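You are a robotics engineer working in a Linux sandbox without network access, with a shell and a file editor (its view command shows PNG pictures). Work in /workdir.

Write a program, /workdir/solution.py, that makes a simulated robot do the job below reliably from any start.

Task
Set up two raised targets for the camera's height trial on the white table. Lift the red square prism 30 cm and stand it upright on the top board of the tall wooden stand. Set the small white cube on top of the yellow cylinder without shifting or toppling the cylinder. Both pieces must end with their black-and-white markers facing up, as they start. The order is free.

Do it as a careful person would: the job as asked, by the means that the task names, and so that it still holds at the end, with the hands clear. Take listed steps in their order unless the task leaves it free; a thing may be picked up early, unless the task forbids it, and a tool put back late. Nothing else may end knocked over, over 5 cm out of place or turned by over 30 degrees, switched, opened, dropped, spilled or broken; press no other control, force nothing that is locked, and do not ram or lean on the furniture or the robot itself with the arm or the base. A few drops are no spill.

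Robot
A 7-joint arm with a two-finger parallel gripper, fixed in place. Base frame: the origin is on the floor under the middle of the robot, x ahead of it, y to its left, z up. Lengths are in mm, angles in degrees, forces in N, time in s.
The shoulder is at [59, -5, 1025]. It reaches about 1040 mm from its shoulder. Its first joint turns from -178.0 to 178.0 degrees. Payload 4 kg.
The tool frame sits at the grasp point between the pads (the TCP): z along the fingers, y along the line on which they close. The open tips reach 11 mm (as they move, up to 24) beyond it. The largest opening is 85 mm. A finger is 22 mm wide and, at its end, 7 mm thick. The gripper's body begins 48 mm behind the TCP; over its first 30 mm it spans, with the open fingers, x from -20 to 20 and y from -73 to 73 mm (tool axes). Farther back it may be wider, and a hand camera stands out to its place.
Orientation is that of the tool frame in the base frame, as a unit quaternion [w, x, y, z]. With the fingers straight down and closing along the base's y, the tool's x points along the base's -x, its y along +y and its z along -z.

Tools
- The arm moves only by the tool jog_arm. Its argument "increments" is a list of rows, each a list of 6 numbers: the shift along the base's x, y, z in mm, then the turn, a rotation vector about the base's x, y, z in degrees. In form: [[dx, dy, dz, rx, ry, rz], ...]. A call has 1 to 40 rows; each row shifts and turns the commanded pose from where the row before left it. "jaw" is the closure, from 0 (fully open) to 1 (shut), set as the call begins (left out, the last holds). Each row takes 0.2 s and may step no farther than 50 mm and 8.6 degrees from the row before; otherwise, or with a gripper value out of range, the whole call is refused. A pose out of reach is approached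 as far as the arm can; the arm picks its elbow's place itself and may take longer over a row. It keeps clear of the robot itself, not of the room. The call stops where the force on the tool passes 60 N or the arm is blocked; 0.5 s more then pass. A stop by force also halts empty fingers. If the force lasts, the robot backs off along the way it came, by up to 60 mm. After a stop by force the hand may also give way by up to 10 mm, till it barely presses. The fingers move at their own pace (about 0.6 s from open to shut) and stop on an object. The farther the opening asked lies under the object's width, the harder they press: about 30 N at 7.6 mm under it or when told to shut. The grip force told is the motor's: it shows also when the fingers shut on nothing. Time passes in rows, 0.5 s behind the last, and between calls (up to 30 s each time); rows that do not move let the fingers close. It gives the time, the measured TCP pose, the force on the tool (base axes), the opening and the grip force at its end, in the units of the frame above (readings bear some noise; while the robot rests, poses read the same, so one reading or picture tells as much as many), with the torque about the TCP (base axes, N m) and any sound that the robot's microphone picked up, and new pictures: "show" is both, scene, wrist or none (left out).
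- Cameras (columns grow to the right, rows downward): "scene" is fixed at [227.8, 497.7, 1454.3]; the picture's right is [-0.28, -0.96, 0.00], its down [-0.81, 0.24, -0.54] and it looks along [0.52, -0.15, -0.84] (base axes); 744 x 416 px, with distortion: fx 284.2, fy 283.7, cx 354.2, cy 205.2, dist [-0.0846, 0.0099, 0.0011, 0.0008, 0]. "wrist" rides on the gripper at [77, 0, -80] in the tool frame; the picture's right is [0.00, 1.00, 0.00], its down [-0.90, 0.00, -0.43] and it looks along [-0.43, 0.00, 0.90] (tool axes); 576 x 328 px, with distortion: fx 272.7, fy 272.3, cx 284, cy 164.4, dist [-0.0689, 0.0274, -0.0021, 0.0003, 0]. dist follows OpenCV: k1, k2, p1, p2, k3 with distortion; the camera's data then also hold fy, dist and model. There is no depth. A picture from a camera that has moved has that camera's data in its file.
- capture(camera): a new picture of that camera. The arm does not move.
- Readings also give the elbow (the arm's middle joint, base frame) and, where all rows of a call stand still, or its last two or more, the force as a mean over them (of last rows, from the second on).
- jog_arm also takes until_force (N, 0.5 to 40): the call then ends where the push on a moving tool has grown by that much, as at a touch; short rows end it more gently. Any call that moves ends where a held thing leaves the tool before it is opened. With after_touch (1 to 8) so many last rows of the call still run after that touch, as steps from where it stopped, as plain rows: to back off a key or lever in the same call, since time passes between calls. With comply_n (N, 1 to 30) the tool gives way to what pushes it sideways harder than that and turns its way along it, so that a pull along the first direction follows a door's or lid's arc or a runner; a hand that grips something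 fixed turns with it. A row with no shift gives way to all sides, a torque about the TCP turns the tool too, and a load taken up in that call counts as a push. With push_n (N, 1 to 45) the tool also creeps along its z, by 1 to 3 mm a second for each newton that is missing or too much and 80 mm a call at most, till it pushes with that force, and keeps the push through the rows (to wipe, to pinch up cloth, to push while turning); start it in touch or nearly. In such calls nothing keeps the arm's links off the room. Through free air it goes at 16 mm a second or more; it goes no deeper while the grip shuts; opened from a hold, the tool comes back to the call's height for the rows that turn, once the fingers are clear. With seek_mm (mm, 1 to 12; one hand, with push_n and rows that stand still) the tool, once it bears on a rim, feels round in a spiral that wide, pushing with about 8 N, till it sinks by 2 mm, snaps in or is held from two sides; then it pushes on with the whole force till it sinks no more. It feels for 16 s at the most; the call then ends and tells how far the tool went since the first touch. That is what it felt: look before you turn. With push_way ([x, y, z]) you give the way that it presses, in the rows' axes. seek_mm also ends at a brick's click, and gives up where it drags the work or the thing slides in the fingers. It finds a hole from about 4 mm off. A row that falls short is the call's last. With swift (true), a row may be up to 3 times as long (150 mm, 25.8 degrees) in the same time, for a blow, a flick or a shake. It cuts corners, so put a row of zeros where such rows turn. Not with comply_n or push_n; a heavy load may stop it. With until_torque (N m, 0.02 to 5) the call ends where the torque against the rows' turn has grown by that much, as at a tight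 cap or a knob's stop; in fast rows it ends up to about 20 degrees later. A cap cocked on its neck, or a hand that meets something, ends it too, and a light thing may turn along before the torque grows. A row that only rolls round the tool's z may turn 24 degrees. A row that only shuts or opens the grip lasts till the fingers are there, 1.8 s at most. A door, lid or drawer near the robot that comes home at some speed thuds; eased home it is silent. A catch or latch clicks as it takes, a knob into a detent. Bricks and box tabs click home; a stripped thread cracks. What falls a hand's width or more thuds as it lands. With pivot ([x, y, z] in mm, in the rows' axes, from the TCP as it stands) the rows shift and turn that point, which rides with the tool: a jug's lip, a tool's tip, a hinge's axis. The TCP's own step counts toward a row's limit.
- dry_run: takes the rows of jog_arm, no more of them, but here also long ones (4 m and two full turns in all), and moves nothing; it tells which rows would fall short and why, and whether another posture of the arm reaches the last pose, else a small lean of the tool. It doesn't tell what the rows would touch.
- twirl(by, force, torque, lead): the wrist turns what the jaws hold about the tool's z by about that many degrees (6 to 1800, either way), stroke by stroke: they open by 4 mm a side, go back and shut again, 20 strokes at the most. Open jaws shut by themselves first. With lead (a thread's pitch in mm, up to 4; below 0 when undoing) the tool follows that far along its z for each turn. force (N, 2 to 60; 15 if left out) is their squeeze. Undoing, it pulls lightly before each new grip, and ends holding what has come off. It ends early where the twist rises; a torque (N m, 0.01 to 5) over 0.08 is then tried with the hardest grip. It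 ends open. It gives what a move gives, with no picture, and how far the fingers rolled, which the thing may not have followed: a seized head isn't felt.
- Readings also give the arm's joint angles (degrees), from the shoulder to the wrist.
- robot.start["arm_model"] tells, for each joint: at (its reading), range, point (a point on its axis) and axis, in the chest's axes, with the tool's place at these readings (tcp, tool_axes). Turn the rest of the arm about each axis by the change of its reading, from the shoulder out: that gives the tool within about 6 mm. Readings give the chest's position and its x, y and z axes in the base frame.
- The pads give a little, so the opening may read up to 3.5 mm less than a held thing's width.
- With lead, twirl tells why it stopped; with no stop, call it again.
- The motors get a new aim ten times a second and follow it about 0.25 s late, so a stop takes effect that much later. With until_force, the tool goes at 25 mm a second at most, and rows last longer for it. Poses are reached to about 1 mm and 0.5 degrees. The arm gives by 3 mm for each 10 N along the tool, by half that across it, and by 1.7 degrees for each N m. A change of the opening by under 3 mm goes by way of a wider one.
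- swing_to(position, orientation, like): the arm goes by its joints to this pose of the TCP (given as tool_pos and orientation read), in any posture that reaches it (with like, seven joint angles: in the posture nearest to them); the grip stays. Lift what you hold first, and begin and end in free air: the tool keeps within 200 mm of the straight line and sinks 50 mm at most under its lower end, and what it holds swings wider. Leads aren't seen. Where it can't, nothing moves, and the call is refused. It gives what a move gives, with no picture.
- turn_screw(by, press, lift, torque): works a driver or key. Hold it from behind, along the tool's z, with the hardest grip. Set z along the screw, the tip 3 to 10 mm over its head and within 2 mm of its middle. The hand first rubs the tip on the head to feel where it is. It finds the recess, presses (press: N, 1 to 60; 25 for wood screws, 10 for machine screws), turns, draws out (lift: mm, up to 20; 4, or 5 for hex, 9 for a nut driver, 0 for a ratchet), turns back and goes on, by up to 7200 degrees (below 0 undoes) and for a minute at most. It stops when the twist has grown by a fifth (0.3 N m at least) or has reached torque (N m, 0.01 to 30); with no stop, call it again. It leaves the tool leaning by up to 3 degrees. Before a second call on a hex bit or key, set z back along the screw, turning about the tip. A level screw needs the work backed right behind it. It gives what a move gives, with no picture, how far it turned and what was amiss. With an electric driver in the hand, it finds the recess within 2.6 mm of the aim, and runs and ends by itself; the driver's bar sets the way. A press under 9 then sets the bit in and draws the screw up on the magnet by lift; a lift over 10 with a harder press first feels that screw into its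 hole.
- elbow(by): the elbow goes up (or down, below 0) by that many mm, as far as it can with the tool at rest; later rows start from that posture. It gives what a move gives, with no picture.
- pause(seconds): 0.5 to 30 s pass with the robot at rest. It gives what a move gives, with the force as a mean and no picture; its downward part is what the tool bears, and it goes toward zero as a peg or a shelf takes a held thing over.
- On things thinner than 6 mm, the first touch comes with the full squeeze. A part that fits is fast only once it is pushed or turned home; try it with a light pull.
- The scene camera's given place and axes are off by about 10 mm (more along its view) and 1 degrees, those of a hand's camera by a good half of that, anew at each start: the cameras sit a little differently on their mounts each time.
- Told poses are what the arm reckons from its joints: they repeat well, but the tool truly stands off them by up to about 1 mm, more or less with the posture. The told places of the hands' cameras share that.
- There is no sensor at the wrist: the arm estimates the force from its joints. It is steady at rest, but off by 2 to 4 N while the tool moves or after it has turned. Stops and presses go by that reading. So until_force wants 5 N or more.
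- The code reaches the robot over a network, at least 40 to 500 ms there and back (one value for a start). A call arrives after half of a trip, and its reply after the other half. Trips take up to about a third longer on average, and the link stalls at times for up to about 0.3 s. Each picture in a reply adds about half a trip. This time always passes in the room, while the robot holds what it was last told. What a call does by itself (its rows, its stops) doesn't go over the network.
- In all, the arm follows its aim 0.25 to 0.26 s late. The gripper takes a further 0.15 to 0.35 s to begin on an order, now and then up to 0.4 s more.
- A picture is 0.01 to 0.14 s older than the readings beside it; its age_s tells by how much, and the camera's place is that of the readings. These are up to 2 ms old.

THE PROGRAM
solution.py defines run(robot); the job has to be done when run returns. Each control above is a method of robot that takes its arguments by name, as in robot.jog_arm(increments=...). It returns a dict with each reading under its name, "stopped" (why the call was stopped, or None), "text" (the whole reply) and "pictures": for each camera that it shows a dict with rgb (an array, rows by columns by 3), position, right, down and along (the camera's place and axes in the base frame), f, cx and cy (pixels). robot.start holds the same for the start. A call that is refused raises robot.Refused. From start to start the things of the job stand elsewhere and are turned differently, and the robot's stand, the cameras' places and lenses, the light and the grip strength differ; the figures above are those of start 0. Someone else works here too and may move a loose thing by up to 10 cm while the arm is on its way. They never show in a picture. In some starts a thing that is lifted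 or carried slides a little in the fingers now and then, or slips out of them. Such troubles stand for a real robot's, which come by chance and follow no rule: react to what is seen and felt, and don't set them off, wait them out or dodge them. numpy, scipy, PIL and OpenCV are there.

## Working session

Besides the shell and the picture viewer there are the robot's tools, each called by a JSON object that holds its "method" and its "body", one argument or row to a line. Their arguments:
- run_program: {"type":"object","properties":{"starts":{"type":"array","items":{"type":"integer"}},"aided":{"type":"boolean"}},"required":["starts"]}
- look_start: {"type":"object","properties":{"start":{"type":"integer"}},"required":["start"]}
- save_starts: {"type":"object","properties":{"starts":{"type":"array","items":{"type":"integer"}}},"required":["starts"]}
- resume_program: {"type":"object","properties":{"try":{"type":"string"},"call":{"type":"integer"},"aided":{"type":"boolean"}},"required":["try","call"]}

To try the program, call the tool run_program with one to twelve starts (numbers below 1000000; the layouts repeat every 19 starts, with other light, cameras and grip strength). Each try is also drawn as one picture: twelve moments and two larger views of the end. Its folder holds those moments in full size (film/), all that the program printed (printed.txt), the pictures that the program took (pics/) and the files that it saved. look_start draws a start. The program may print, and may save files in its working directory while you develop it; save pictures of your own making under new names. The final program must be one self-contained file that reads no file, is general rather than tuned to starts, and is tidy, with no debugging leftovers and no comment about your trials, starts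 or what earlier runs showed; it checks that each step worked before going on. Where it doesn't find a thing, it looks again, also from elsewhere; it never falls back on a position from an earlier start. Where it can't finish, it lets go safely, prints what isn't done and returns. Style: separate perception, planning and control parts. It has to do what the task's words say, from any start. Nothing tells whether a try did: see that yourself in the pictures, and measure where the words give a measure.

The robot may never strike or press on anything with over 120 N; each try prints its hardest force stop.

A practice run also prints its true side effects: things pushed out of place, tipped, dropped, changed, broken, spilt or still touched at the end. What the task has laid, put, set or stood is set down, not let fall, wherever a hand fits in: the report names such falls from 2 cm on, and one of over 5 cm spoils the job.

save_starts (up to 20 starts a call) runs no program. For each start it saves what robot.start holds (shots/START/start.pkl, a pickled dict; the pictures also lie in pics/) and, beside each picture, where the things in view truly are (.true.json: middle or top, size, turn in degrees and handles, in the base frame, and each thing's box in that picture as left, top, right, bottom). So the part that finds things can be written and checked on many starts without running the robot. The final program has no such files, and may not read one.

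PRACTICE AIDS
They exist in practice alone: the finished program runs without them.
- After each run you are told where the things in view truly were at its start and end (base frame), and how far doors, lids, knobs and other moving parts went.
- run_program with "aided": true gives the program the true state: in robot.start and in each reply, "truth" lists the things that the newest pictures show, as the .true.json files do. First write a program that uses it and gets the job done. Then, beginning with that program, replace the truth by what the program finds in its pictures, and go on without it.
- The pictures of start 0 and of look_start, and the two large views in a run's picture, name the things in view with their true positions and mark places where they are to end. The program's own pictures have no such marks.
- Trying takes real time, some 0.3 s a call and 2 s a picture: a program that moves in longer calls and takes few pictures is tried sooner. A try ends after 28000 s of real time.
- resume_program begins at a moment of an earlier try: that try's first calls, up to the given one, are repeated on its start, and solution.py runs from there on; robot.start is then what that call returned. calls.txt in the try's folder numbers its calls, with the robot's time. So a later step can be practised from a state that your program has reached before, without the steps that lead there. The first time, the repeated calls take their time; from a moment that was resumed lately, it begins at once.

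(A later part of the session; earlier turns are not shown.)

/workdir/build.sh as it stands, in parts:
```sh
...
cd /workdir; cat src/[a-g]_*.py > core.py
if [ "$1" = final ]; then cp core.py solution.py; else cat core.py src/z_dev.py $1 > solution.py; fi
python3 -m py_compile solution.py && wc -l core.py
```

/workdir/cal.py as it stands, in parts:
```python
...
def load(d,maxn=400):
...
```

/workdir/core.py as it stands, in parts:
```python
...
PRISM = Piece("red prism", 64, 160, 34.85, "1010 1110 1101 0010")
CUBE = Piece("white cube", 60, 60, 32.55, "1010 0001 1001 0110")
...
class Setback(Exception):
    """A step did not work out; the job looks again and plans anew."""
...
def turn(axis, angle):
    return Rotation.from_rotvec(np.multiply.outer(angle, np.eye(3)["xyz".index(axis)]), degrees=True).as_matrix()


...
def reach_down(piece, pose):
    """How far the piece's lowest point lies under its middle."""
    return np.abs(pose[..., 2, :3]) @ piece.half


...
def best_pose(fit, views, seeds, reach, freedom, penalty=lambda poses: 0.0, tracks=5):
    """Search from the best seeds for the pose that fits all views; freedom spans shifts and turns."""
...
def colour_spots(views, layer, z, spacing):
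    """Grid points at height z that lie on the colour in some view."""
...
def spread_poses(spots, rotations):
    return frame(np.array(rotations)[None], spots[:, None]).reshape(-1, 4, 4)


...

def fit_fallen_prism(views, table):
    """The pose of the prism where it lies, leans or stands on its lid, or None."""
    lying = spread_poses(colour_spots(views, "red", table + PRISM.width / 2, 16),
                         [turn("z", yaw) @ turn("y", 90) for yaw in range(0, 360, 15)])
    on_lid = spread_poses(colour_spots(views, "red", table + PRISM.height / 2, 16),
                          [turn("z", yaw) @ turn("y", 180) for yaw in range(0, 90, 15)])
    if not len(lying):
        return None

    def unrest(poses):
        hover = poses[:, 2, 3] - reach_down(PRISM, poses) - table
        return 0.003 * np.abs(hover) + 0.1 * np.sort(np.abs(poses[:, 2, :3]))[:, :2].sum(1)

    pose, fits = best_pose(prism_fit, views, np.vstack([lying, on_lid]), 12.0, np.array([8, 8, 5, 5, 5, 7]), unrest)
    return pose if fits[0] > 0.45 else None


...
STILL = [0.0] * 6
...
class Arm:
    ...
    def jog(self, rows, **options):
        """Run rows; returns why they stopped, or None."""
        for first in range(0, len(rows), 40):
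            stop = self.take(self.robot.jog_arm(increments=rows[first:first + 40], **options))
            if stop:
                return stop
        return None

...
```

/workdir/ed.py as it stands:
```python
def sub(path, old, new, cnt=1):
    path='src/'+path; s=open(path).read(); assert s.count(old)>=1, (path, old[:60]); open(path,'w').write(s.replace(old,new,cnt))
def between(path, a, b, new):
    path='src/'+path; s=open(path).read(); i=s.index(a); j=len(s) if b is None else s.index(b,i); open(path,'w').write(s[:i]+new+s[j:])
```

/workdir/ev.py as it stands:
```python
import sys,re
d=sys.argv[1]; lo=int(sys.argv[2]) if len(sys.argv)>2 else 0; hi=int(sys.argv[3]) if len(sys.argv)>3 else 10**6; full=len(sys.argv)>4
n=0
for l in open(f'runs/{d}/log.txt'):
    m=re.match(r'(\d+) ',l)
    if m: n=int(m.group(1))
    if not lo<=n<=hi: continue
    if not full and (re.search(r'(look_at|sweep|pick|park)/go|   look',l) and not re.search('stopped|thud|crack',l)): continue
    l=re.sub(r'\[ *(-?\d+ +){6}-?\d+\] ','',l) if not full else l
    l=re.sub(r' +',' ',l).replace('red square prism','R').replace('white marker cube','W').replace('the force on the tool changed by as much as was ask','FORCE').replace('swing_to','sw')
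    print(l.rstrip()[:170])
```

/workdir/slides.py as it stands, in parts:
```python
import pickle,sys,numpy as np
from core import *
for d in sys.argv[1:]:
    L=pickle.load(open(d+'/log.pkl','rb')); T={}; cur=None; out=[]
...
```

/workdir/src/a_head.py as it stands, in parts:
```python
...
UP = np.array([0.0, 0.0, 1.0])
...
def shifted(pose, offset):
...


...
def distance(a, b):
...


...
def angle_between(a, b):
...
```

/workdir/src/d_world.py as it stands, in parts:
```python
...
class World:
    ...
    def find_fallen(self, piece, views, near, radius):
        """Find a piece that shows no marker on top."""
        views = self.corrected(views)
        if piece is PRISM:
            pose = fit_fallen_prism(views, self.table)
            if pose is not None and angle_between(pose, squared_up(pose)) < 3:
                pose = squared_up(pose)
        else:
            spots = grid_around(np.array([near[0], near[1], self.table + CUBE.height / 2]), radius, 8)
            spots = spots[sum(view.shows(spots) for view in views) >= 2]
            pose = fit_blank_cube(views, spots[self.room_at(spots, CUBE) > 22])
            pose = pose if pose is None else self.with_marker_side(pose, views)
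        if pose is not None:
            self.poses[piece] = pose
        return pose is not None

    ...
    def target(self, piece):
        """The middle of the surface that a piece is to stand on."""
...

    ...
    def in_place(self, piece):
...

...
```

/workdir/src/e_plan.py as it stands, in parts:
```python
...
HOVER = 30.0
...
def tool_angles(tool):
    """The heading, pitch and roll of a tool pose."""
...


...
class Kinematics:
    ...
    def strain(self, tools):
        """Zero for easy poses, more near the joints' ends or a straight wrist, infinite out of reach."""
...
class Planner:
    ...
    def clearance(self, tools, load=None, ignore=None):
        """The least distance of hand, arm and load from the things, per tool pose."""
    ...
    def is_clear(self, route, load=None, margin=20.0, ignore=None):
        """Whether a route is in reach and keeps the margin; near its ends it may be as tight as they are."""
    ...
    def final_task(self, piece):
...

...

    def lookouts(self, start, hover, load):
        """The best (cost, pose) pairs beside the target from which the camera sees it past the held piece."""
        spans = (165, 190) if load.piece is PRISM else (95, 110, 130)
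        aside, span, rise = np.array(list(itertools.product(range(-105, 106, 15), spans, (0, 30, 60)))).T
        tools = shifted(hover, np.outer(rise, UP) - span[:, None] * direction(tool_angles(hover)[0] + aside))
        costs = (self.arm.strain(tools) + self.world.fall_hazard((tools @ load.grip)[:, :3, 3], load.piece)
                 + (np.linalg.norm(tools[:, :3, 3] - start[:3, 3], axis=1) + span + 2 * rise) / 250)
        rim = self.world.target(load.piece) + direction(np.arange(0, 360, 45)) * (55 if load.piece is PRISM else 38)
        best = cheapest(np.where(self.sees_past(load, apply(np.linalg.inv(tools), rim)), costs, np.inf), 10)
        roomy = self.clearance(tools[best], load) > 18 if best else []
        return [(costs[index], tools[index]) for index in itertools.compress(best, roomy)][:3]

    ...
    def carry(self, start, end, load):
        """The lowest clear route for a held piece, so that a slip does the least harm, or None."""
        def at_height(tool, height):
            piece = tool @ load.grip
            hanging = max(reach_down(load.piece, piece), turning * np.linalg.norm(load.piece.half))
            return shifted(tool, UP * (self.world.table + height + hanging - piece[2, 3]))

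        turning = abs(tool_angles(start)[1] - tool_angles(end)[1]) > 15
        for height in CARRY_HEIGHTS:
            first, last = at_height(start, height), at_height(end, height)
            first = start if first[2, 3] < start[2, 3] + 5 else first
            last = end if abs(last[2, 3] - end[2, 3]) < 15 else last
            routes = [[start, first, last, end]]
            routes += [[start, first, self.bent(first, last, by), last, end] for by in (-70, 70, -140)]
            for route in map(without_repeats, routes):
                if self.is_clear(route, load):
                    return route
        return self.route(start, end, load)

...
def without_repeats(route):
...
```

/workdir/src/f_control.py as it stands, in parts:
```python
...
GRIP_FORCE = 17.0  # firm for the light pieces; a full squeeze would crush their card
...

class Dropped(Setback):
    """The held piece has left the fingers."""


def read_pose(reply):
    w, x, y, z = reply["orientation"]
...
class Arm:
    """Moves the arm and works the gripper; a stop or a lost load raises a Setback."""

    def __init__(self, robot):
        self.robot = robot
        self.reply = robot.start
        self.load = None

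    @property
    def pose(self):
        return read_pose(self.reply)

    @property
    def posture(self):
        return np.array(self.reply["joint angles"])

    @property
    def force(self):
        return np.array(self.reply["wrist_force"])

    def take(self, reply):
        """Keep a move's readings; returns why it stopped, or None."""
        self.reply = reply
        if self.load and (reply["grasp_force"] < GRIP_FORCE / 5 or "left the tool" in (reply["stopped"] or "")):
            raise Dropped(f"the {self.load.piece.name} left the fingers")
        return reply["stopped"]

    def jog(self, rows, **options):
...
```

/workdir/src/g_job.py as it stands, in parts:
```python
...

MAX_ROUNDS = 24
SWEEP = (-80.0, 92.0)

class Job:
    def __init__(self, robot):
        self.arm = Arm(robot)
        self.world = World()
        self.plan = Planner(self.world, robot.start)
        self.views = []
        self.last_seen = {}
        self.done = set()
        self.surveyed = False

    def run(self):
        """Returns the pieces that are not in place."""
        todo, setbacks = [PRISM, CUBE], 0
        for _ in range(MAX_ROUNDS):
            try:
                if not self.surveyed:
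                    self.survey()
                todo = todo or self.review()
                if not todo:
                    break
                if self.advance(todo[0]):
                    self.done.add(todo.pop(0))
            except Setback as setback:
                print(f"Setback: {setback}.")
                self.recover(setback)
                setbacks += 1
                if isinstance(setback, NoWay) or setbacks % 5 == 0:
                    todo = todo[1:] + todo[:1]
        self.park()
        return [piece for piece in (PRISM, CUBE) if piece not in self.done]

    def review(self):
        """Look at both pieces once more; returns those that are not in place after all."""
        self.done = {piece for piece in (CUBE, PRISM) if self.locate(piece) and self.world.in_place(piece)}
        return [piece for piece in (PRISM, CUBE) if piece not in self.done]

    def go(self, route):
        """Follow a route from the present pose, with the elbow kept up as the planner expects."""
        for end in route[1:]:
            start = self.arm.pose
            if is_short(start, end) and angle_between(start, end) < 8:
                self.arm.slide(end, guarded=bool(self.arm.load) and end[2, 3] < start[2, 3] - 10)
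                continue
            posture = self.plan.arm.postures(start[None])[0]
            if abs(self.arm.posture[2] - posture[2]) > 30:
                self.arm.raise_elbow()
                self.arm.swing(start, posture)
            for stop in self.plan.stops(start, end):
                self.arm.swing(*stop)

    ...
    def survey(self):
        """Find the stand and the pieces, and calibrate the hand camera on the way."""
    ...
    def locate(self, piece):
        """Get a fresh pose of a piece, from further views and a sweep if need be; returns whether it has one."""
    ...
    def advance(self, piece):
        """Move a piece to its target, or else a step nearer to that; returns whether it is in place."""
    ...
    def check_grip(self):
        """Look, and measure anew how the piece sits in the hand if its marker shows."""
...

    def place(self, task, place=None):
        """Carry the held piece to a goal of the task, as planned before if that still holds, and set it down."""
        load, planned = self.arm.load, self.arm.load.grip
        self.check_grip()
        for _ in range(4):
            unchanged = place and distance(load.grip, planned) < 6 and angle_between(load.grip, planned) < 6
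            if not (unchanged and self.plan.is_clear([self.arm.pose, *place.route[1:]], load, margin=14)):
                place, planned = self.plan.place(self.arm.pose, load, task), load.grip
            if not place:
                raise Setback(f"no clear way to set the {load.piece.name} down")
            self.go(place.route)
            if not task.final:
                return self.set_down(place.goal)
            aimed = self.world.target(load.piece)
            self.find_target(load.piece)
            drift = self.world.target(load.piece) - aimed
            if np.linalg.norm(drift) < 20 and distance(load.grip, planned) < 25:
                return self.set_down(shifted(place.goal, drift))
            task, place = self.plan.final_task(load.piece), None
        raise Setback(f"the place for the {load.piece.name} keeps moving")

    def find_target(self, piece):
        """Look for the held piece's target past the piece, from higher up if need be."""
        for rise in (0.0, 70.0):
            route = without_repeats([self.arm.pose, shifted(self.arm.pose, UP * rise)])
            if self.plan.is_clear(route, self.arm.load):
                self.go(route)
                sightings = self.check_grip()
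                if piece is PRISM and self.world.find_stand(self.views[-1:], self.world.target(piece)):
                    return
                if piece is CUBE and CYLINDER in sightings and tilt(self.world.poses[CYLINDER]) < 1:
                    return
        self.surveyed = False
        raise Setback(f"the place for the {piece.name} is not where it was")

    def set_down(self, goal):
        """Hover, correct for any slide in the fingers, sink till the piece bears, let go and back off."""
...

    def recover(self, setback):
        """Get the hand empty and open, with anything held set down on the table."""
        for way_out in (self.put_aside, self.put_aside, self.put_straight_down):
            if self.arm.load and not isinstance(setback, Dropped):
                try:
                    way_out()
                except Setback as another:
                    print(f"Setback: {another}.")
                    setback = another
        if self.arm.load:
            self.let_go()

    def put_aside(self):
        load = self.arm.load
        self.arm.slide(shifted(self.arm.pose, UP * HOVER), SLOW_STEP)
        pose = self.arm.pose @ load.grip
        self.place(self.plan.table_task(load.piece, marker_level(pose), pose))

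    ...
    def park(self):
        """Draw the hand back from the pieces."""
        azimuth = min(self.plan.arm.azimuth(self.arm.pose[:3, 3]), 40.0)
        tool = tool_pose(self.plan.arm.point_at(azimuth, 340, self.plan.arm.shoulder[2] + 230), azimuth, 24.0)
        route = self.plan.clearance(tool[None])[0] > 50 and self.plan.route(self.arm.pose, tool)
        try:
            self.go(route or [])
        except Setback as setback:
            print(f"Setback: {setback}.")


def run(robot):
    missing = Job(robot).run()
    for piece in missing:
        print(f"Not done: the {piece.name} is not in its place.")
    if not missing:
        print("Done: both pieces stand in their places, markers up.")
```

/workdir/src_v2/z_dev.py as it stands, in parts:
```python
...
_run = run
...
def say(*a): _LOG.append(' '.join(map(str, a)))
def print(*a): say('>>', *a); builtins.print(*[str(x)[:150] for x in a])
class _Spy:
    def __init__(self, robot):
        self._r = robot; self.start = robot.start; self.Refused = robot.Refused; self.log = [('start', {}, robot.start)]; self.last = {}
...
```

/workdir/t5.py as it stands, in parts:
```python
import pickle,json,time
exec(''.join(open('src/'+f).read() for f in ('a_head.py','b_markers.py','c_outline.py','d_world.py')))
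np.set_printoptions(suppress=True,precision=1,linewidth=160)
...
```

```bash
cd /workdir && python3 - <<'E'
from ed import *
between('g_job.py','    def run(self):','    def review','''    def run(self):
        """Returns the pieces that are not in place."""
        todo, setbacks = [PRISM, CUBE], 0
        for _ in range(MAX_ROUNDS):
            trouble = self.attempt(self.work_on, todo)
            if trouble:
                self.empty_hand()
                setbacks += 1
                if isinstance(trouble, NoWay) or setbacks % 5 == 0:
                    todo[:] = todo[1:] + todo[:1]
            elif not todo and self.reviewed:
                break
        self.attempt(self.park)
        return todo

    @staticmethod
    def attempt(step, *arguments):
        """Run a step; returns what went wrong, or None."""
        try:
            step(*arguments)
        except Exception as trouble:
            print(f"Setback: {trouble}.")
            return trouble
        return None

    def work_on(self, todo):
        """Do the next step for the pieces still to do; with none left, look at both once more."""
        if not self.surveyed:
            self.survey()
        self.reviewed = not todo
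        if not todo:
            todo += [piece for piece in (CUBE, PRISM) if not (self.locate(piece) and self.world.in_place(piece))]
        elif self.advance(todo[0]):
            todo.pop(0)

''')
between('g_job.py','    def review','    def go(self','')
sub('g_job.py','''        self.done = set()
        self.surveyed = False
''','''        self.surveyed = False
        self.reviewed = False
''')
between('g_job.py','    def recover','    def put_aside','''    def empty_hand(self):
        """Set anything still held down on the table, and open the hand."""
        for way_out in (self.put_aside, self.put_aside, self.put_straight_down):
            if self.arm.holds:
                self.attempt(way_out)
        if self.arm.load:
            self.attempt(self.let_go)

''')
between('g_job.py','''        try:
            self.go(route or [])''','def run(robot)','''        self.go(route or [])


''')
sub('f_control.py','''class Dropped(Setback):
    """The held piece has left the fingers."""


''','')
between('f_control.py','    def take(self','    def jog','''    @property
    def holds(self):
        return self.load is not None and self.reply["grasp_force"] > GRIP_FORCE / 5

    def take(self, reply):
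        """Keep a move's readings; returns why it stopped, or None."""
        self.reply = reply
        if self.load and not self.holds:
            raise Setback(f"the {self.load.piece.name} left the fingers")
        return reply["stopped"]

''')
between('c_outline.py','def fit_fallen_prism','    pose, fits = best_pose(prism_fit','''def fit_fallen_prism(views, table, stand):
    """The pose of the prism where it lies, leans or stands on its lid, or None."""
    on_stand = colour_spots(views, "red", stand[2, 3] + PRISM.width / 2, 16)
    on_stand = on_stand[np.linalg.norm(on_stand - stand[:3, 3], axis=1) < 90]
    lying = spread_poses(np.vstack([colour_spots(views, "red", table + PRISM.width / 2, 16), on_stand]),
                         [turn("z", yaw) @ turn("y", 90) for yaw in range(0, 360, 15)])
    on_lid = spread_poses(colour_spots(views, "red", table + PRISM.height / 2, 16),
                          [turn("z", yaw) @ turn("y", 180) for yaw in range(0, 90, 15)])
    if not len(lying):
        return None

    def unrest(poses):
        hover = poses[:, 2, 3] - reach_down(PRISM, poses) - np.where(poses[:, 2, 3] > stand[2, 3], stand[2, 3], table)
        return 0.003 * np.abs(hover) + 0.1 * np.sort(np.abs(poses[:, 2, :3]))[:, :2].sum(1)

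''')
sub('d_world.py','fit_fallen_prism(views, self.table)','fit_fallen_prism(views, self.table, self.stand)')
sub('z_dev.py',"def print(*a): say('>>', *a);","def print(*a):\n    if sys.exc_info()[0] and not isinstance(sys.exc_info()[1], Setback): say(traceback.format_exc()); builtins.print('EXCEPTION')\n    say('>>', *a);")
E
./build.sh; python3 -m pyflakes core.py 2>/dev/null | head; python3 t12.py 1 12 13 14 15 16 17 18 | cut -c1-110
```

```text
1722 core.py
1 r STAGE tw -48 pitch 25 tw2 -30 cost 5.8 [40. 34. 30.  0.] 1.6s
1 w final tw 44 pitch 40 tw2 -15 cost 5.0 [ 40.  40.  40. 222. 192.] 1.1s
12 r final tw 22 pitch 40 tw2 23 cost 3.5 [ 40.  40. 330. 300.] 2.2s
12 w final tw 84 pitch 40 tw2 46 cost 3.4 [ 40.  40. 222. 192.] 2.5s
13 r final tw 40 pitch 40 tw2 23 cost 2.9 [ 40.  40. 330. 300.] 1.9s
13 w final tw 76 pitch 40 tw2 40 cost 3.7 [ 40.  40. 222. 192.] 1.3s
14 r final tw -52 pitch 20 tw2 8 cost 2.3 [ 40.  40. 330. 300.] 2.1s
14 w final tw -97 pitch 40 tw2 -63 cost 3.7 [ 40.  40.  40. 222. 192.] 1.8s
15 r final tw 33 pitch 35 tw2 41 cost 2.5 [ 40.  40. 330. 300.] 1.8s
15 w final tw 48 pitch 35 tw2 28 cost 3.9 [ 40.  40. 222. 192.] 1.9s
16 r final tw -6 pitch 25 tw2 5 cost 2.5 [ 40.  40. 330. 300.] 1.3s
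16 w final tw 53 pitch 35 tw2 57 cost 3.7 [ 40.  40. 222. 192.] 1.9s
17 r final tw 71 pitch 40 tw2 28 cost 2.9 [ 40.  40. 330. 300.] 1.8s
17 w final tw 103 pitch 40 tw2 60 cost 4.1 [ 40.  40. 222. 192.] 1.5s
18 r final tw 93 pitch 40 tw2 28 cost 3.7 [ 40.  40.  40. 330. 300.] 1.1s
18 w final tw -48 pitch 35 tw2 -41 cost 3.1 [ 40.  40. 222. 192.] 1.6s
```

{"method": "run_program", "body": {
  "starts": [3,11,12,13],
  "aided": true
}}

```text
start 3: the program ran to its end; ended at 170 s after 88 calls; force stops 0; side effects: none; picture: runs/011_start3/film.png
truly, at the start (base frame, mm): red square prism middle [396.0, 257.0, 880.0], turned -48.0 degrees; top of the tall wooden stand top [607.0, 352.0, 1100.0], turned -45.0 degrees; white marker cube middle [122.0, 545.0, 830.0], turned -49.0 degrees; yellow cylinder middle [425.0, 647.0, 896.0], turned 127.0 degrees; upper clamp knob middle [802.0, -111.0, 1109.0], turned to 0.0 degrees (shut 0.0, open 180.0)
truly, at the end (base frame, mm): red square prism middle [609.0, 351.0, 1180.0], turned -119.0 degrees; white marker cube middle [426.0, 648.0, 1022.0], turned -80.0 degrees; yellow cylinder middle [425.0, 647.0, 896.0], turned 127.0 degrees
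truly, parts that move: upper clamp knob turns from 0 (shut) to 180 (open) degrees: 0 at the start, 0 to 0 on the way, 0 at the end; camera swivel turns from -75 (shut) to 30 (open) degrees: -0 at the start, -0 to -0 on the way, -0 at the end
Done: both pieces stand in their places, markers up.
cpu 19

start 11: the program ran to its end; ended at 183 s after 107 calls; force stops 0; side effects: none; picture: runs/011_start11/film.png
truly, at the start (base frame, mm): red square prism middle [416.0, 136.0, 880.0], turned -74.0 degrees; top of the tall wooden stand top [610.0, 238.0, 1100.0], turned -45.0 degrees; white marker cube middle [121.0, 524.0, 830.0], turned 177.0 degrees; yellow cylinder middle [435.0, 532.0, 896.0], turned 145.0 degrees; tall wooden stand middle [610.0, 238.0, 950.0], turned -45.0 degrees
truly, at the end (base frame, mm): red square prism middle [610.0, 238.0, 1180.0], turned -120.0 degrees; top of the tall wooden stand top [610.0, 238.0, 1100.0], turned -45.0 degrees; white marker cube middle [435.0, 533.0, 1022.0], turned -170.0 degrees; yellow cylinder middle [435.0, 532.0, 896.0], turned 145.0 degrees; tall wooden stand middle [610.0, 238.0, 950.0], turned -45.0 degrees
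Done: both pieces stand in their places, markers up.
cpu 19

start 12: the program ran to its end; ended at 220 s after 115 calls; force stops 0; side effects: none; picture: runs/011_start12/film.png
truly, at the start (base frame, mm): red square prism middle [390.0, 530.0, 880.0], turned -100.0 degrees; top of the tall wooden stand top [573.0, 390.0, 1100.0], turned -45.0 degrees; white marker cube middle [189.0, 542.0, 830.0], turned 69.0 degrees; yellow cylinder middle [385.0, 677.0, 896.0], turned -144.0 degrees; upper clamp knob middle [731.0, -111.0, 1109.0], turned to 0.0 degrees (shut 0.0, open 180.0)
truly, at the end (base frame, mm): red square prism middle [575.0, 387.0, 1180.0], turned -160.0 degrees; top of the tall wooden stand top [573.0, 390.0, 1100.0], turned -45.0 degrees; white marker cube middle [385.0, 677.0, 1022.0], turned 10.0 degrees; yellow cylinder middle [385.0, 677.0, 896.0], turned -145.0 degrees
truly, parts that move: upper clamp knob turns from 0 (shut) to 180 (open) degrees: 0 at the start, 0 to 0 on the way, 0 at the end; camera swivel turns from -75 (shut) to 30 (open) degrees: -0 at the start, -0 to -0 on the way, -0 at the end; depth camera turns from 0 (shut) to 35 (open) degrees: 20 at the start, 20 to 20 on the way, 20 at the end
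Setback: the red prism left the fingers.
Done: both pieces stand in their places, markers up.
cpu 23

start 13: the program ran to its end; ended at 150 s after 87 calls; force stops 0; side effects: none; picture: runs/011_start13/film.png
truly, at the start (base frame, mm): red square prism middle [269.0, 415.0, 880.0], turned -168.0 degrees; top of the tall wooden stand top [566.0, 382.0, 1100.0], turned -45.0 degrees; white marker cube middle [83.0, 483.0, 830.0], turned 72.0 degrees; yellow cylinder middle [409.0, 617.0, 896.0], turned -9.0 degrees; upper clamp knob middle [731.0, -111.0, 1109.0], turned to 0.0 degrees (shut 0.0, open 180.0)
truly, at the end (base frame, mm): red square prism middle [565.0, 382.0, 1180.0], turned 150.0 degrees; top of the tall wooden stand top [566.0, 382.0, 1100.0], turned -45.0 degrees; white marker cube middle [410.0, 617.0, 1022.0], turned 10.0 degrees; yellow cylinder middle [409.0, 617.0, 896.0], turned -9.0 degrees
truly, parts that move: upper clamp knob turns from 0 (shut) to 180 (open) degrees: 0 at the start, 0 to 0 on the way, 0 at the end
Done: both pieces stand in their places, markers up.
cpu 16
```

```bash
cd /workdir && for r in 011_start{3,11,12,13}; do echo -n "$r: "; grep -o 'tab [0-9.]*' runs/$r/log.txt | awk '{printf "%s ", $2}' | cut -c1-130; echo; done; python3 ev.py 011_start12 | cut -c1-140; python3 gg.py runs/011*
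```

```text
011_start3:  776.3 776.6 791.3 800.6 800.8 800.8 800.7 800.7 800.8 800.8 800.8 800.7 800.8 800.8 800.7 800.7 800.7 800.7 800.7 800.8 800.8 800

011_start11:  793.2 795.6 796.1 797.4 801.9 801.6 801.4 801.6 801.6 801.6 801.7 801.7 801.7 801.7 801.7 801.7 801.7 801.7 801.7 801.7 801.7 801

011_start12: 783.0 783.3 792.9 798.9 800.5 800.6 800.6 800.6 800.7 800.7 800.8 800.8 800.8 800.8 800.8 800.8 800.8 800.8 800.8 800.8 800.8 800.

011_start13: 799.7 797.2 793.0 799.6 801.4 801.7 801.5 801.5 801.5 801.5 801.5 801.5 801.6 801.6 801.6 801.6 801.6 801.6 801.6 801.6 801.6 801.

2 3.1 work_on/survey [ 372.5 -23. 1199.5] [-180. -0. -0.] 85.1 0.2 [0.2, -0.4, -1.0]
3 8.3 work_on/survey [ 372.8 -22.9 1199.6] [-4. -0. -0.] 85.1 0.1 [-0.6, 1.6, 2.1]
35 71.0 advance/pick [387.5 515.1 938.2] [80. 40. 0.] 85.1 0.0 [1.4, -0.9, -0.3]
37 74.1 advance/pick [387.4 514.9 938.4] [80. 40. 0.] 62.3 16.5 [1.5, 0.2, -0.6]
38 75.7 advance/pick [387.5 515.8 977.9] [80. 40. -0.] 62.3 17.6 [1.7, -1.2, -1.8]
40 77.7 place/go [ 387.5 514.7 1018.2] [80. 40. -0.] 62.3 17.1 [1.8, -0.2, -3.3]
 TRUTH R [390. 529. 921.] -100.0 0
41 80.3 sw place/go [ 378.6 380.7 1018.2] [60. 41. -0.] 58.7 0.0 [2.5, 0.4, -1.1] the held thing left the tool; the commanded pose is now th
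 TRUTH R [393. 457. 880.] -113.0 0
>> Setback: the red prism left the fingers.
42 81.7 empty_hand/let_go [ 378.6 380.7 1018.3] [60. 41. -0.] 84.7 0.1 [2.7, 0.2, -0.9]
49 99.4 advance/pick [388.6 442.8 937.9] [67. 35. 0.] 84.7 0.0 [0.6, 2.6, 0.3]
51 102.4 advance/pick [388.3 442.9 938.4] [67. 35. -0.] 62.3 17.3 [1.2, 2.4, 0.3]
52 103.9 advance/pick [388.4 443. 976.8] [67. 35. 0.] 62.3 17.1 [-0.4, 0.3, -2.7]
 TRUTH R [394. 457. 918.] -112.0 0
54 107.5 sw place/go [394.4 456.8 977.1] [57. 35. -0.] 62.3 17.2 [0.1, -0.1, -2.0]
 TRUTH R [402. 470. 918.] -123.0 0
55 110.7 sw place/go [402.2 473.9 976.7] [45. 35. -0.] 62.3 17.2 [-0.1, 0.1, -1.0]
 TRUTH R [413. 484. 918.] -135.0 0
56 113.1 sw place/go [410.5 491.7 978.2] [32. 35. -0.] 62.3 16.9 [-0.9, 1.3, -1.5]
 TRUTH R [423. 500. 919.] -147.0 0
57 114.8 sw place/go [417.8 509.1 977.8] [20. 35. -0.] 62.3 17.1 [0.2, 0.7, -2.1]
 TRUTH R [432. 514. 919.] -160.0 0
58 118.3 place/go [ 417.2 509.2 1267.2] [20. 35. -0.] 62.3 17.1 [-1.2, 1.0, 0.4]
 TRUTH R [ 431. 514. 1203.] -160.0 1
60 120.6 place/set_down [ 417.6 509.2 1273.4] [20. 35. -0.] 62.3 17.2 [-1.0, 0.8, -2.6]
 TRUTH R [ 431. 514. 1209.] -160.0 1
61 123.7 place/set_down [ 561. 382.6 1274.1] [20. 36. 0.] 62.3 16.9 [-1.3, 2.3, -1.2]
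 TRUTH R [ 575. 389. 1207.] -160.0 0
63 125.6 place/set_down [ 561.2 382.1 1262.2] [20. 36. -0.] 62.3 17.0 [0.4, -0.5, 0.5]
 TRUTH R [ 576. 387. 1195.] -160.0 0
64 129.9 place/set_down [ 560.6 381.9 1246.6] [20. 37. 0.] 62.3 16.3 [0.2, -0.6, 1.0] stopped in row 18: FORCE
 TRUTH R [ 575. 388. 1180.] -160.0 0
66 132.0 place/set_down [ 560.6 382. 1246.6] [20. 37. 0.] 85.1 0.0 [0.0, -0.5, 0.3]
67 134.0 set_down/back_off [ 528.1 370.2 1320.9] [20. 36. -0.] 85.1 0.2 [0.5, 0.4, -1.5]
88 179.2 advance/pick [201.8 536.2 837. ] [159. 40. 0.] 85.1 0.0 [1.0, 1.1, 0.3]
90 182.1 advance/pick [202.6 536.4 837.8] [159. 40. 0.] 58.7 19.4 [0.8, 0.2, 0.0]
91 183.8 advance/pick [202.5 537.2 877.2] [159. 40. 0.] 58.7 19.5 [-0.5, 0.6, -1.1]
 TRUTH W [189. 542. 869.] 69.0 0
93 186.2 sw place/go [254.6 550.5 878.2] [135. 40. -0.] 59.3 20.4 [-2.1, -0.6, -1.0]
 TRUTH W [244. 561. 830.] 45.0 0
94 188.1 sw place/go [306. 563.6 877.9] [110. 40. 0.] 58.7 19.8 [-1.4, 1.4, 0.6]
 TRUTH W [300. 577. 830.] 20.0 0
95 190.5 place/go [ 306.5 563.5 1059.1] [110. 40. -0.] 58.7 19.3 [0.0, 1.2, -1.1]
 TRUTH W [ 301. 577. 1012.] 20.0 0
97 192.8 sw place/go [309.6 560.3 992.9] [105. 40. -0.] 58.7 19.2 [-0.3, 1.3, 0.8]
 TRUTH W [306. 574. 944.] 15.0 2
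98 194.5 sw place/go [313.2 557. 916.3] [100. 40. 0.] 58.7 19.1 [-0.7, 1.6, -0.9]
 TRUTH W [310. 570. 868.] 10.0 2
99 196.9 place/go [ 312.7 558. 1098.8] [100. 40. 0.] 58.7 19.5 [-1.4, 0.4, -1.2]
 TRUTH W [ 311. 572. 1050.] 10.0 3
101 199.9 place/set_down [ 387.8 660.8 1098. ] [100. 45. -0.] 58.7 19.5 [-0.7, -0.1, 0.2]
 TRUTH W [ 385. 678. 1050.] 10.0 2
103 201.8 place/set_down [ 388.2 661.1 1084.9] [100. 45. -0.] 58.7 19.6 [0.3, 0.9, 0.9]
 TRUTH W [ 385. 678. 1037.] 10.0 0
104 205.9 place/set_down [ 388. 661.2 1069.8] [100. 45. -0.] 58.7 19.0 [-2.0, -0.9, -1.0] stopped in row 17: FORCE
 TRUTH W [ 385. 678. 1022.] 10.0 0
106 208.1 place/set_down [ 388. 660.9 1069.3] [100. 45. -0.] 84.7 0.1 [-1.6, 0.5, -2.6]
107 210.1 set_down/back_off [ 394.2 625.9 1144.1] [100. 45. -0.] 84.7 0.1 [-0.4, 0.8, -3.0]
>> Done: both pieces stand in their places, markers up.
>> cpu 23
011_start11 51 r pitch 40 depth 21 back 17 y 0.1 dyaw 1 behind [26, 26, 26] gap 62.3 20.2 -> 62.3 14.3 Fz 0.2 
011_start11 81 w pitch 15 depth 21 back 9 y -0.1 dyaw 0 behind [22, 25, 26] gap 58.9 21.0 -> 58.9 19.6 Fz 1.5 
011_start12 37 r pitch 40 depth 22 back 15 y -0.0 dyaw 0 behind [27, 27, 27] gap 62.3 16.5 -> 62.3 16.5 Fz -0.6 
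011_start12 51 r pitch 35 depth 22 back 15 y -0.3 dyaw 0 behind [27, 27, 27] gap 62.3 17.3 -> 62.3 17.3 Fz 0.3 
011_start12 90 w pitch 40 depth 22 back 15 y 0.4 dyaw 0 behind [27, 27, 27] gap 58.7 19.4 -> 58.7 19.4 Fz 0.0 
011_start13 35 r pitch 40 depth 21 back 14 y 0.2 dyaw 1 behind [27, 27, 27] gap 62.4 18.0 -> 62.4 18.0 Fz 1.9 
011_start13 63 w pitch 40 depth 22 back 14 y -0.1 dyaw -1 behind [27, 27, 27] gap 58.8 20.5 -> 59.2 15.4 Fz 2.5 
011_start3 31 r pitch 40 depth 21 back 15 y -0.3 dyaw 0 behind [27, 27, 27] gap 62.7 12.3 -> 62.4 15.4 Fz 0.3 
011_start3 66 w pitch 35 depth 22 back 15 y 0.2 dyaw 0 behind [27, 27, 27] gap 59.2 12.3 -> 59.2 15.3 Fz 0.9 
```

```bash
cd /workdir && python3 - <<'E'
from ed import *
between('g_job.py','    def place(self, task, place=None):','    def find_target','''    def place(self, task, place=None):
        """Carry the held piece to a goal of the task, as planned before if that still holds, and set it down."""
        load, first_grip = self.arm.load, self.arm.load.grip
        self.check_grip()
        for _ in range(3):
            unchanged = place and distance(load.grip, first_grip) < 6 and angle_between(load.grip, first_grip) < 6
            if not (unchanged and self.plan.is_clear([self.arm.pose, *place.route[1:]], load, margin=14)):
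                place = self.plan.place(self.arm.pose, load, task)
            if not place:
                raise Setback(f"no clear way to set the {load.piece.name} down")
            if not task.final:
                self.go(place.route)
                return self.set_down(place.goal)
            aimed = self.world.target(load.piece)
            self.go(place.route[:-1])
            if place.route[-1][2, 3] > self.arm.pose[2, 3] + 50:
                self.check_grip()
                if distance(load.grip, first_grip) > MAX_SLIDE:
                    raise Setback(f"the {load.piece.name} has slid too far to be lifted high")
            self.go(place.route[-2:])
            self.find_target(load.piece)
            goal = shifted(place.goal, self.world.target(load.piece) - aimed)
            if self.plan.can_set_down(self.arm.pose, load, goal):
                return self.set_down(goal)
            task, place = self.plan.final_task(load.piece), None
        raise Setback(f"the place for the {load.piece.name} is out of reach")

''')
sub('g_job.py','''MAX_ROUNDS = 24
''','''MAX_ROUNDS = 30
MAX_SLIDE = 16.0
''')
sub('e_plan.py','''    def lookouts(self''','''    def can_set_down(self, start, load, goal):
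        """Whether the load can go up and over to a goal from here."""
        tool = goal @ np.linalg.inv(load.grip)
        hover = shifted(tool, UP * HOVER)
        route = without_repeats([start, shifted(start, UP * max(hover[2, 3] - start[2, 3], 0)), hover])
        return (np.isfinite(self.arm.strain(tool[None])[0]) and self.is_clear(route, load, margin=12)
                and self.clearance(tool[None], ignore=load.piece)[0] > 2)

    def lookouts(self''')
sub('e_plan.py','''        turning = abs(tool_angles(start)[1] - tool_angles(end)[1]) > 15
''','''        if np.linalg.norm(end[:2, 3] - start[:2, 3]) < 50 and self.is_clear([start, end], load):
            return [start, end]
        turning = abs(tool_angles(start)[1] - tool_angles(end)[1]) > 15
''')
E
cat > drop.py <<'E'

def DEV(robot):
    left = {PRISM, CUBE}; _ft = Job.find_target
    def ft(self, piece):
        if piece in left:
            left.discard(piece); builtins.print('TEST DROP', piece.name); self.arm.jog([STILL] * 2, jaw=0.0)
        return _ft(self, piece)
    Job.find_target = ft
    try: _run(robot)
    finally: Job.find_target = _ft
E
./build.sh drop.py; python3 t12.py 0 3 6 8 9 10 11 | cut -c1-110
```

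```text
1739 core.py
0 r final tw -24 pitch 40 tw2 -11 cost 3.0 [ 40.  40. 330. 300.] 1.8s
0 w final tw -37 pitch 40 tw2 -27 cost 3.3 [ 40.  40.  40. 222. 192.] 1.1s
3 r final tw 96 pitch 40 tw2 28 cost 2.5 [ 40.  40. 330. 300.] 2.4s
3 w final tw 49 pitch 35 tw2 40 cost 3.6 [ 40.  40. 222. 192.] 2.0s
6 r final tw -96 pitch 40 tw2 -33 cost 2.4 [ 40.  40. 330. 300.] 1.9s
6 w final tw -67 pitch 40 tw2 -26 cost 3.9 [ 40.  40. 222. 192.] 1.5s
8 r final tw -37 pitch 40 tw2 6 cost 3.0 [ 40.  40. 330. 300.] 2.5s
8 w final tw -8 pitch 30 tw2 21 cost 3.6 [ 40.  40. 222. 192.] 0.7s
9 r final tw -73 pitch 25 tw2 -11 cost 2.4 [ 40.  40. 330. 300.] 1.5s
9 w final tw -83 pitch 40 tw2 -52 cost 3.6 [ 40.  40. 222. 192.] 1.7s
10 r final tw 45 pitch 40 tw2 27 cost 3.2 [ 40.  40. 330. 300.] 3.7s
10 w final tw 27 pitch 30 tw2 4 cost 4.2 [ 40.  40. 222. 192.] 1.2s
11 r final tw 87 pitch 40 tw2 37 cost 2.4 [ 40.  40. 330. 300.] 1.8s
11 w final tw 95 pitch 40 tw2 56 cost 3.9 [ 40.  40. 222. 192.] 1.5s
```

{"method": "run_program", "body": {
  "starts": [15,16,17,18,10,14],
  "aided": true
}}

```text
start 15: the program ran to its end; ended at 260 s after 146 calls; force stops 0; side effects: red prism was dropped, not set down; white cube was dropped, not set down; picture: runs/012_start15/film.png
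truly, at the start (base frame, mm): red square prism middle [343.0, 332.0, 880.0], turned 82.0 degrees; top of the tall wooden stand top [528.0, 391.0, 1100.0], turned -45.0 degrees; white marker cube middle [109.0, 520.0, 830.0], turned -49.0 degrees; yellow cylinder middle [407.0, 660.0, 896.0], turned 130.0 degrees; upper clamp knob middle [731.0, -111.0, 1109.0], turned to 0.0 degrees (shut 0.0, open 180.0)
truly, at the end (base frame, mm): red square prism middle [524.0, 389.0, 1180.0], turned 50.0 degrees; top of the tall wooden stand top [528.0, 391.0, 1100.0], turned -45.0 degrees; white marker cube middle [407.0, 661.0, 1022.0], turned -70.0 degrees; yellow cylinder middle [407.0, 660.0, 896.0], turned 130.0 degrees
truly, parts that move: upper clamp knob turns from 0 (shut) to 180 (open) degrees: 0 at the start, 0 to 0 on the way, 0 at the end
TEST DROP red prism
HEARD 42 thud
Setback: the red prism left the fingers.
TEST DROP white cube
HEARD 99 thud
Setback: the white cube left the fingers.
Done: both pieces stand in their places, markers up.
cpu 25

start 16: the program ran to its end; ended at 438 s after 280 calls; force stops 0; side effects: red prism was dropped, not set down; white cube was dropped, not set down; picture: runs/012_start16/film.png
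truly, at the start (base frame, mm): red square prism middle [374.0, 295.0, 880.0], turned 37.0 degrees; top of the tall wooden stand top [563.0, 238.0, 1100.0], turned -45.0 degrees; white marker cube middle [88.0, 503.0, 830.0], turned -131.0 degrees; yellow cylinder middle [436.0, 513.0, 896.0], turned -20.0 degrees; upper clamp knob middle [767.0, -217.0, 1109.0], turned to 0.0 degrees (shut 0.0, open 180.0); tall wooden stand middle [563.0, 238.0, 950.0], turned -45.0 degrees; camera swivel middle [751.0, -283.0, 1404.0], turned to -0.0 degrees (shut -75.0, open 30.0)
truly, at the end (base frame, mm): red square prism middle [562.0, 237.0, 1180.0], turned -30.0 degrees; top of the tall wooden stand top [563.0, 238.0, 1100.0], turned -45.0 degrees; white marker cube middle [437.0, 513.0, 1022.0], turned -160.0 degrees; yellow cylinder middle [436.0, 513.0, 896.0], turned -20.0 degrees; tall wooden stand middle [563.0, 238.0, 950.0], turned -45.0 degrees
truly, parts that move: upper clamp knob turns from 0 (shut) to 180 (open) degrees: 0 at the start, 0 to 0 on the way, 0 at the end; camera swivel turns from -75 (shut) to 30 (open) degrees: -0 at the start, -0 to -0 on the way, -0 at the end
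HEARD 40 thud
Setback: the red prism left the fingers.
TEST DROP red prism
HEARD 67 thud
Setback: the red prism left the fingers.
Setback: the red prism has slid too far to be lifted high.
Setback: the red prism left the fingers.
Setback: the white cube left the fingers.
TEST DROP white cube
HEARD 242 thud
Setback: the white cube left the fingers.
Done: both pieces stand in their places, markers up.
cpu 39

start 17: the program ran to its end; ended at 830 s after 466 calls; force stops 0; side effects: white cube was dropped, not set down; red prism was dropped, not set down; picture: runs/012_start17/film.png
truly, at the start (base frame, mm): red square prism middle [194.0, 355.0, 880.0], turned 138.0 degrees; top of the tall wooden stand top [606.0, 351.0, 1100.0], turned -45.0 degrees; white marker cube middle [27.0, 594.0, 830.0], turned -165.0 degrees; yellow cylinder middle [400.0, 615.0, 896.0], turned -6.0 degrees; upper clamp knob middle [767.0, -146.0, 1109.0], turned to 0.0 degrees (shut 0.0, open 180.0)
truly, at the end (base frame, mm): red square prism middle [606.0, 352.0, 1180.0], turned 99.0 degrees; top of the tall wooden stand top [606.0, 351.0, 1100.0], turned -45.0 degrees; white marker cube middle [400.0, 616.0, 1022.0], turned 30.0 degrees; yellow cylinder middle [400.0, 615.0, 896.0], turned -6.0 degrees
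truly, parts that move: upper clamp knob turns from 0 (shut) to 180 (open) degrees: 0 at the start, 0 to 0 on the way, 0 at the end
Setback: the red prism left the fingers.
TEST DROP red prism
HEARD 64 thud
Setback: the red prism left the fingers.
Setback: the red prism has slid too far to be lifted high.
Setback: the red prism left the fingers.
TEST DROP white cube
HEARD 300 thud
Setback: the white cube left the fingers.
Setback: the white cube is no longer where it was.
Done: both pieces stand in their places, markers up.
cpu 74

start 18: the program ran to its end; ended at 461 s after 240 calls; force stops 0; side effects: red prism was dropped, not set down; white cube was dropped, not set down; picture: runs/012_start18/film.png
truly, at the start (base frame, mm): red square prism middle [211.0, 424.0, 880.0], turned 72.0 degrees; top of the tall wooden stand top [611.0, 356.0, 1100.0], turned -45.0 degrees; white marker cube middle [275.0, 500.0, 830.0], turned 20.0 degrees; yellow cylinder middle [404.0, 607.0, 896.0], turned -68.0 degrees; upper clamp knob middle [767.0, -146.0, 1109.0], turned to 0.0 degrees (shut 0.0, open 180.0)
truly, at the end (base frame, mm): red square prism middle [610.0, 356.0, 1180.0], turned -20.0 degrees; top of the tall wooden stand top [611.0, 356.0, 1100.0], turned -45.0 degrees; white marker cube middle [403.0, 608.0, 1022.0], turned 11.0 degrees; yellow cylinder middle [404.0, 607.0, 896.0], turned -68.0 degrees
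truly, parts that move: upper clamp knob turns from 0 (shut) to 180 (open) degrees: 0 at the start, 0 to 0 on the way, 0 at the end
TEST DROP red prism
HEARD 67 thud
Setback: the red prism left the fingers.
TEST DROP white cube
HEARD 204 thud
Setback: the white cube left the fingers.
Done: both pieces stand in their places, markers up.
cpu 35

start 10: the program ran to its end; ended at 415 s after 203 calls; force stops 0; side effects: red prism was dropped, not set down; white cube was dropped, not set down; picture: runs/012_start10/film.png
truly, at the start (base frame, mm): red square prism middle [290.0, 366.0, 880.0], turned -78.0 degrees; top of the tall wooden stand top [533.0, 457.0, 1100.0], turned -45.0 degrees; white marker cube middle [180.0, 431.0, 830.0], turned -169.0 degrees; yellow cylinder middle [392.0, 735.0, 896.0], turned 101.0 degrees; upper clamp knob middle [731.0, -40.0, 1109.0], turned to 0.0 degrees (shut 0.0, open 180.0); black tripod middle [755.0, -167.0, 693.0], turned -45.0 degrees
truly, at the end (base frame, mm): red square prism middle [531.0, 453.0, 1180.0], turned -130.0 degrees; white marker cube middle [393.0, 735.0, 1022.0], turned 130.0 degrees; yellow cylinder middle [392.0, 735.0, 896.0], turned 101.0 degrees
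truly, parts that move: upper clamp knob turns from 0 (shut) to 180 (open) degrees: 0 at the start, 0 to 0 on the way, 0 at the end
TEST DROP red prism
HEARD 43 thud
Setback: the red prism left the fingers.
Setback: the white cube has slid too far to be lifted high.
Setback: the white cube left the fingers.
Setback: the white cube has slid too far to be lifted high.
TEST DROP white cube
HEARD 158 thud
Setback: the white cube left the fingers.
Done: both pieces stand in their places, markers up.
cpu 46

start 14: the program ran to its end; ended at 266 s after 156 calls; force stops 0; side effects: white cube was dropped, not set down; red prism was dropped, not set down; picture: runs/012_start14/film.png
truly, at the start (base frame, mm): red square prism middle [367.0, -101.0, 880.0], turned 21.0 degrees; top of the tall wooden stand top [348.0, -461.0, 1100.0], turned -135.0 degrees; white marker cube middle [701.0, 76.0, 830.0], turned -89.0 degrees; yellow cylinder middle [656.0, -313.0, 896.0], turned 120.0 degrees
truly, at the end (base frame, mm): red square prism middle [347.0, -460.0, 1180.0], turned 140.0 degrees; white marker cube middle [656.0, -313.0, 1022.0], turned -90.0 degrees; yellow cylinder middle [656.0, -313.0, 896.0], turned 120.0 degrees; tall wooden stand middle [348.0, -461.0, 950.0], turned -135.0 degrees
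TEST DROP red prism
HEARD 59 thud
Setback: the red prism left the fingers.
TEST DROP white cube
HEARD 114 thud
Setback: the white cube left the fingers.
Done: both pieces stand in their places, markers up.
cpu 25
```

```bash
cd /workdir && python3 slides.py runs/012* && python3 ev.py 012_start17 296 470 | grep -v "^ TRUTH W" | cut -c1-130 | head -90
```

```text
012_start10 r35:15s r55:27s[11] w90:24s[41]DROP w118:26s[40] w149:17s w174:26s
012_start14 r50:14s r73:30s w106:12s w131:18s
012_start15 r32:16s r55:23s w91:12s w116:22s
012_start16 r34:7sDROP r56:17s r117:41s[5] r166:18s[6, 34]DROP r189:30s[4] w223:1sDROP w235:9s[4] w256:14s
012_start17 r40:5s[7]DROP r55:16s[7] r110:19s[39, 256] r166:31s[256, 42, 47, 60, 48, 58, 49, 62, 59, 62, 33] r211:25s[254, 40, 134, 60, 81, 31, 175, 167, 15, 17] r242:8s[282, 39, 9]DROP r258:23s[446, 43, 218, 288, 4, 180, 31, 19] w293:10s[5, 6] w387:47s w437:28s
012_start18 r58:16s r121:29s r163:26s w197:11s w219:21s
297 530.6 sw place/go [286.7 540.1 880.8] [90. 20. 0.] 58.9 16.6 [-2.2, -1.4, -1.7]
299 533.3 place/go [ 285.8 540.4 1063.6] [90. 20. 0.] 58.9 16.9 [-0.4, 0.4, -2.2]
300 534.8 place/ft [ 286.1 540. 1063.9] [90. 21. 0.] 85.1 0.1 [-0.4, -0.3, -1.6] thud
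>> Setback: the white cube left the fingers.
301 535.7 empty_hand/let_go [ 286.1 540. 1063.9] [90. 21. 0.] 85.1 0.0 [-0.3, -0.3, -1.7]
>> Setback: the white cube is no longer where it was.
385 697.0 advance/pick [278.7 436.7 845. ] [-92. -34. -0.] 85.1 0.1 [0.9, 0.7, 1.3]
387 699.7 advance/pick [278.6 436.5 845.5] [-92. -34. -0.] 59.1 10.7 [1.1, 0.9, 2.1]
388 701.8 advance/pick [278.7 436.6 845.8] [-92. -34. -0.] 59.1 16.2 [1.1, 0.9, 1.6]
389 703.5 advance/pick [278.8 436.9 886.2] [-91. -34. -0.] 59.1 16.8 [-0.3, -0.7, -1.6]
391 705.0 place/go [277.8 436.6 907. ] [-91. -34. -0.] 59.1 16.6 [0.3, 0.0, -2.0]
392 707.1 sw place/go [273.4 439.4 906.7] [-75. -29. -0.] 59.1 17.3 [0.6, 1.1, -2.1]
393 708.7 sw place/go [268.8 442.9 907. ] [-58. -23. -0.] 59.1 16.8 [-0.1, 1.1, -2.4]
394 710.1 sw place/go [263.3 445.6 906.5] [-42. -18. -0.] 59.1 17.3 [0.9, -0.5, -1.6]
395 711.4 sw place/go [258.7 449. 906.8] [-25. -12. -0.] 59.1 17.0 [-1.4, -0.2, -1.3]
396 712.7 sw place/go [254. 452.1 906.2] [-9. -7. -0.] 59.1 17.0 [-0.5, -0.4, -3.4]
397 714.1 sw place/go [249.6 455.8 906.1] [ 8. -1. -0.] 59.1 17.1 [0.3, -0.1, -1.9]
398 715.5 sw place/go [245. 458.8 906.3] [24. 4. -0.] 59.1 17.0 [0.5, -1.1, -2.9]
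399 717.1 sw place/go [239. 462.9 905.9] [43. 11. -0.] 58.9 16.6 [-1.5, 0.5, -1.9]
400 718.9 sw place/go [234.2 465.9 905.2] [60. 16. -0.] 58.9 16.7 [-0.8, -1.5, -2.2]
401 721.3 sw place/go [229.8 468.6 906.2] [76. 22. -0.] 58.9 16.7 [-1.6, 1.3, -1.5]
402 724.5 sw place/go [225.5 472.6 905.4] [93. 27. 0.] 58.9 16.6 [-0.3, -0.3, -2.5]
403 726.8 sw place/go [222.8 474.2 905.5] [102. 30. -0.] 58.9 16.9 [-0.6, -0.8, -2.5]
404 728.6 sw place/go [219.9 475.7 906. ] [112. 33. -0.] 58.9 16.9 [0.2, -1.3, -3.1]
405 730.5 sw place/go [215.1 478.8 905.5] [128. 39. -0.] 58.9 16.5 [0.0, -0.4, -1.7]
406 732.2 sw place/go [210.4 482.1 904.7] [145. 44. -0.] 58.9 17.0 [-0.3, 0.8, -2.5]
407 733.9 sw place/go [205.7 485.1 904.9] [161. 50. 0.] 58.9 17.1 [1.3, 1.7, 0.2]
408 735.8 sw place/go [199.8 488.7 904.6] [-180. 56. 0.] 58.9 17.1 [1.5, 0.5, -1.7]
409 737.7 place/go [201.1 489.8 872.8] [-180. 56. 0.] 58.9 16.9 [-2.1, -0.2, 0.2]
410 738.6 place/set_down [200.8 489.3 878.8] [-180. 56. 0.] 58.9 17.5 [-1.7, 0.8, -1.3]
411 739.5 place/set_down [199.3 488. 877.2] [-180. 56. 0.] 58.9 17.4 [-1.3, 0.3, 0.1]
413 741.1 place/set_down [203.5 488.2 866.1] [180. 55. -1.] 58.9 17.0 [-0.1, 0.3, 0.4]
414 745.3 place/set_down [203.9 488.1 849.6] [180. 55. -0.] 58.9 17.2 [0.3, -0.3, 0.4] stopped in row 18: FORCE
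416 747.0 place/set_down [203.9 488. 849.6] [180. 55. -0.] 85.1 0.1 [0.1, 0.2, 0.2]
417 748.9 set_down/back_off [238.4 487.4 924.6] [180. 55. -0.] 85.1 0.1 [0.1, 0.1, -0.6]
435 783.8 advance/pick [203. 488.5 841.9] [179. 40. 0.] 85.1 0.1 [0.9, -2.4, 0.1]
437 786.5 advance/pick [203.4 488.4 842.5] [179. 40. 0.] 59.1 11.4 [1.4, -1.8, 0.1]
438 788.4 advance/pick [203.5 488.4 842.6] [179. 40. 0.] 59.1 16.6 [1.3, -2.1, -0.8]
439 789.9 advance/pick [203.8 488.5 881.9] [180. 40. 0.] 59.1 16.5 [0.0, -2.9, -1.9]
441 792.1 sw place/go [259.5 498.4 881.6] [150. 40. 0.] 59.1 16.4 [-2.0, -1.0, -1.4]
442 794.0 sw place/go [314.7 509.1 882.1] [120. 40. -0.] 59.1 16.8 [-1.5, -0.5, -2.3]
444 796.6 place/go [ 314.4 509.9 1063.5] [120. 40. 0.] 59.1 16.7 [-1.4, -0.3, -2.7]
446 799.4 place/set_down [ 406.2 601.2 1064. ] [120. 39. -0.] 59.1 16.7 [-1.5, -1.7, -3.7]
448 801.1 place/set_down [ 406.3 601.2 1049.7] [120. 39. -0.] 59.1 16.7 [0.6, 0.9, 2.2]
449 805.8 place/set_down [ 406.5 601.8 1032.1] [120. 39. -0.] 59.1 17.2 [-0.1, 0.4, 4.1]
450 807.3 place/set_down [ 406.4 601.3 1056.2] [120. 39. -0.] 59.1 16.9 [0.9, -0.3, -2.9]
452 808.7 place/set_down [ 406.3 601.4 1051. ] [120. 39. 0.] 59.1 16.9 [-0.8, 1.0, 0.2]
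453 812.9 place/set_down [ 406.2 601.7 1034.1] [120. 39. 0.] 59.1 17.4 [0.3, 0.5, 2.6] stopped in row 18: FORCE
455 814.8 place/set_down [ 407.1 602. 1033.2] [120. 39. 0.] 85.1 0.1 [-0.3, 0.0, 1.0]
456 816.9 set_down/back_off [ 424. 570.9 1108.6] [120. 39. 0.] 85.1 0.1 [0.0, -2.0, 0.1]
>> Done: both pieces stand in their places, markers up.
>> cpu 74
```

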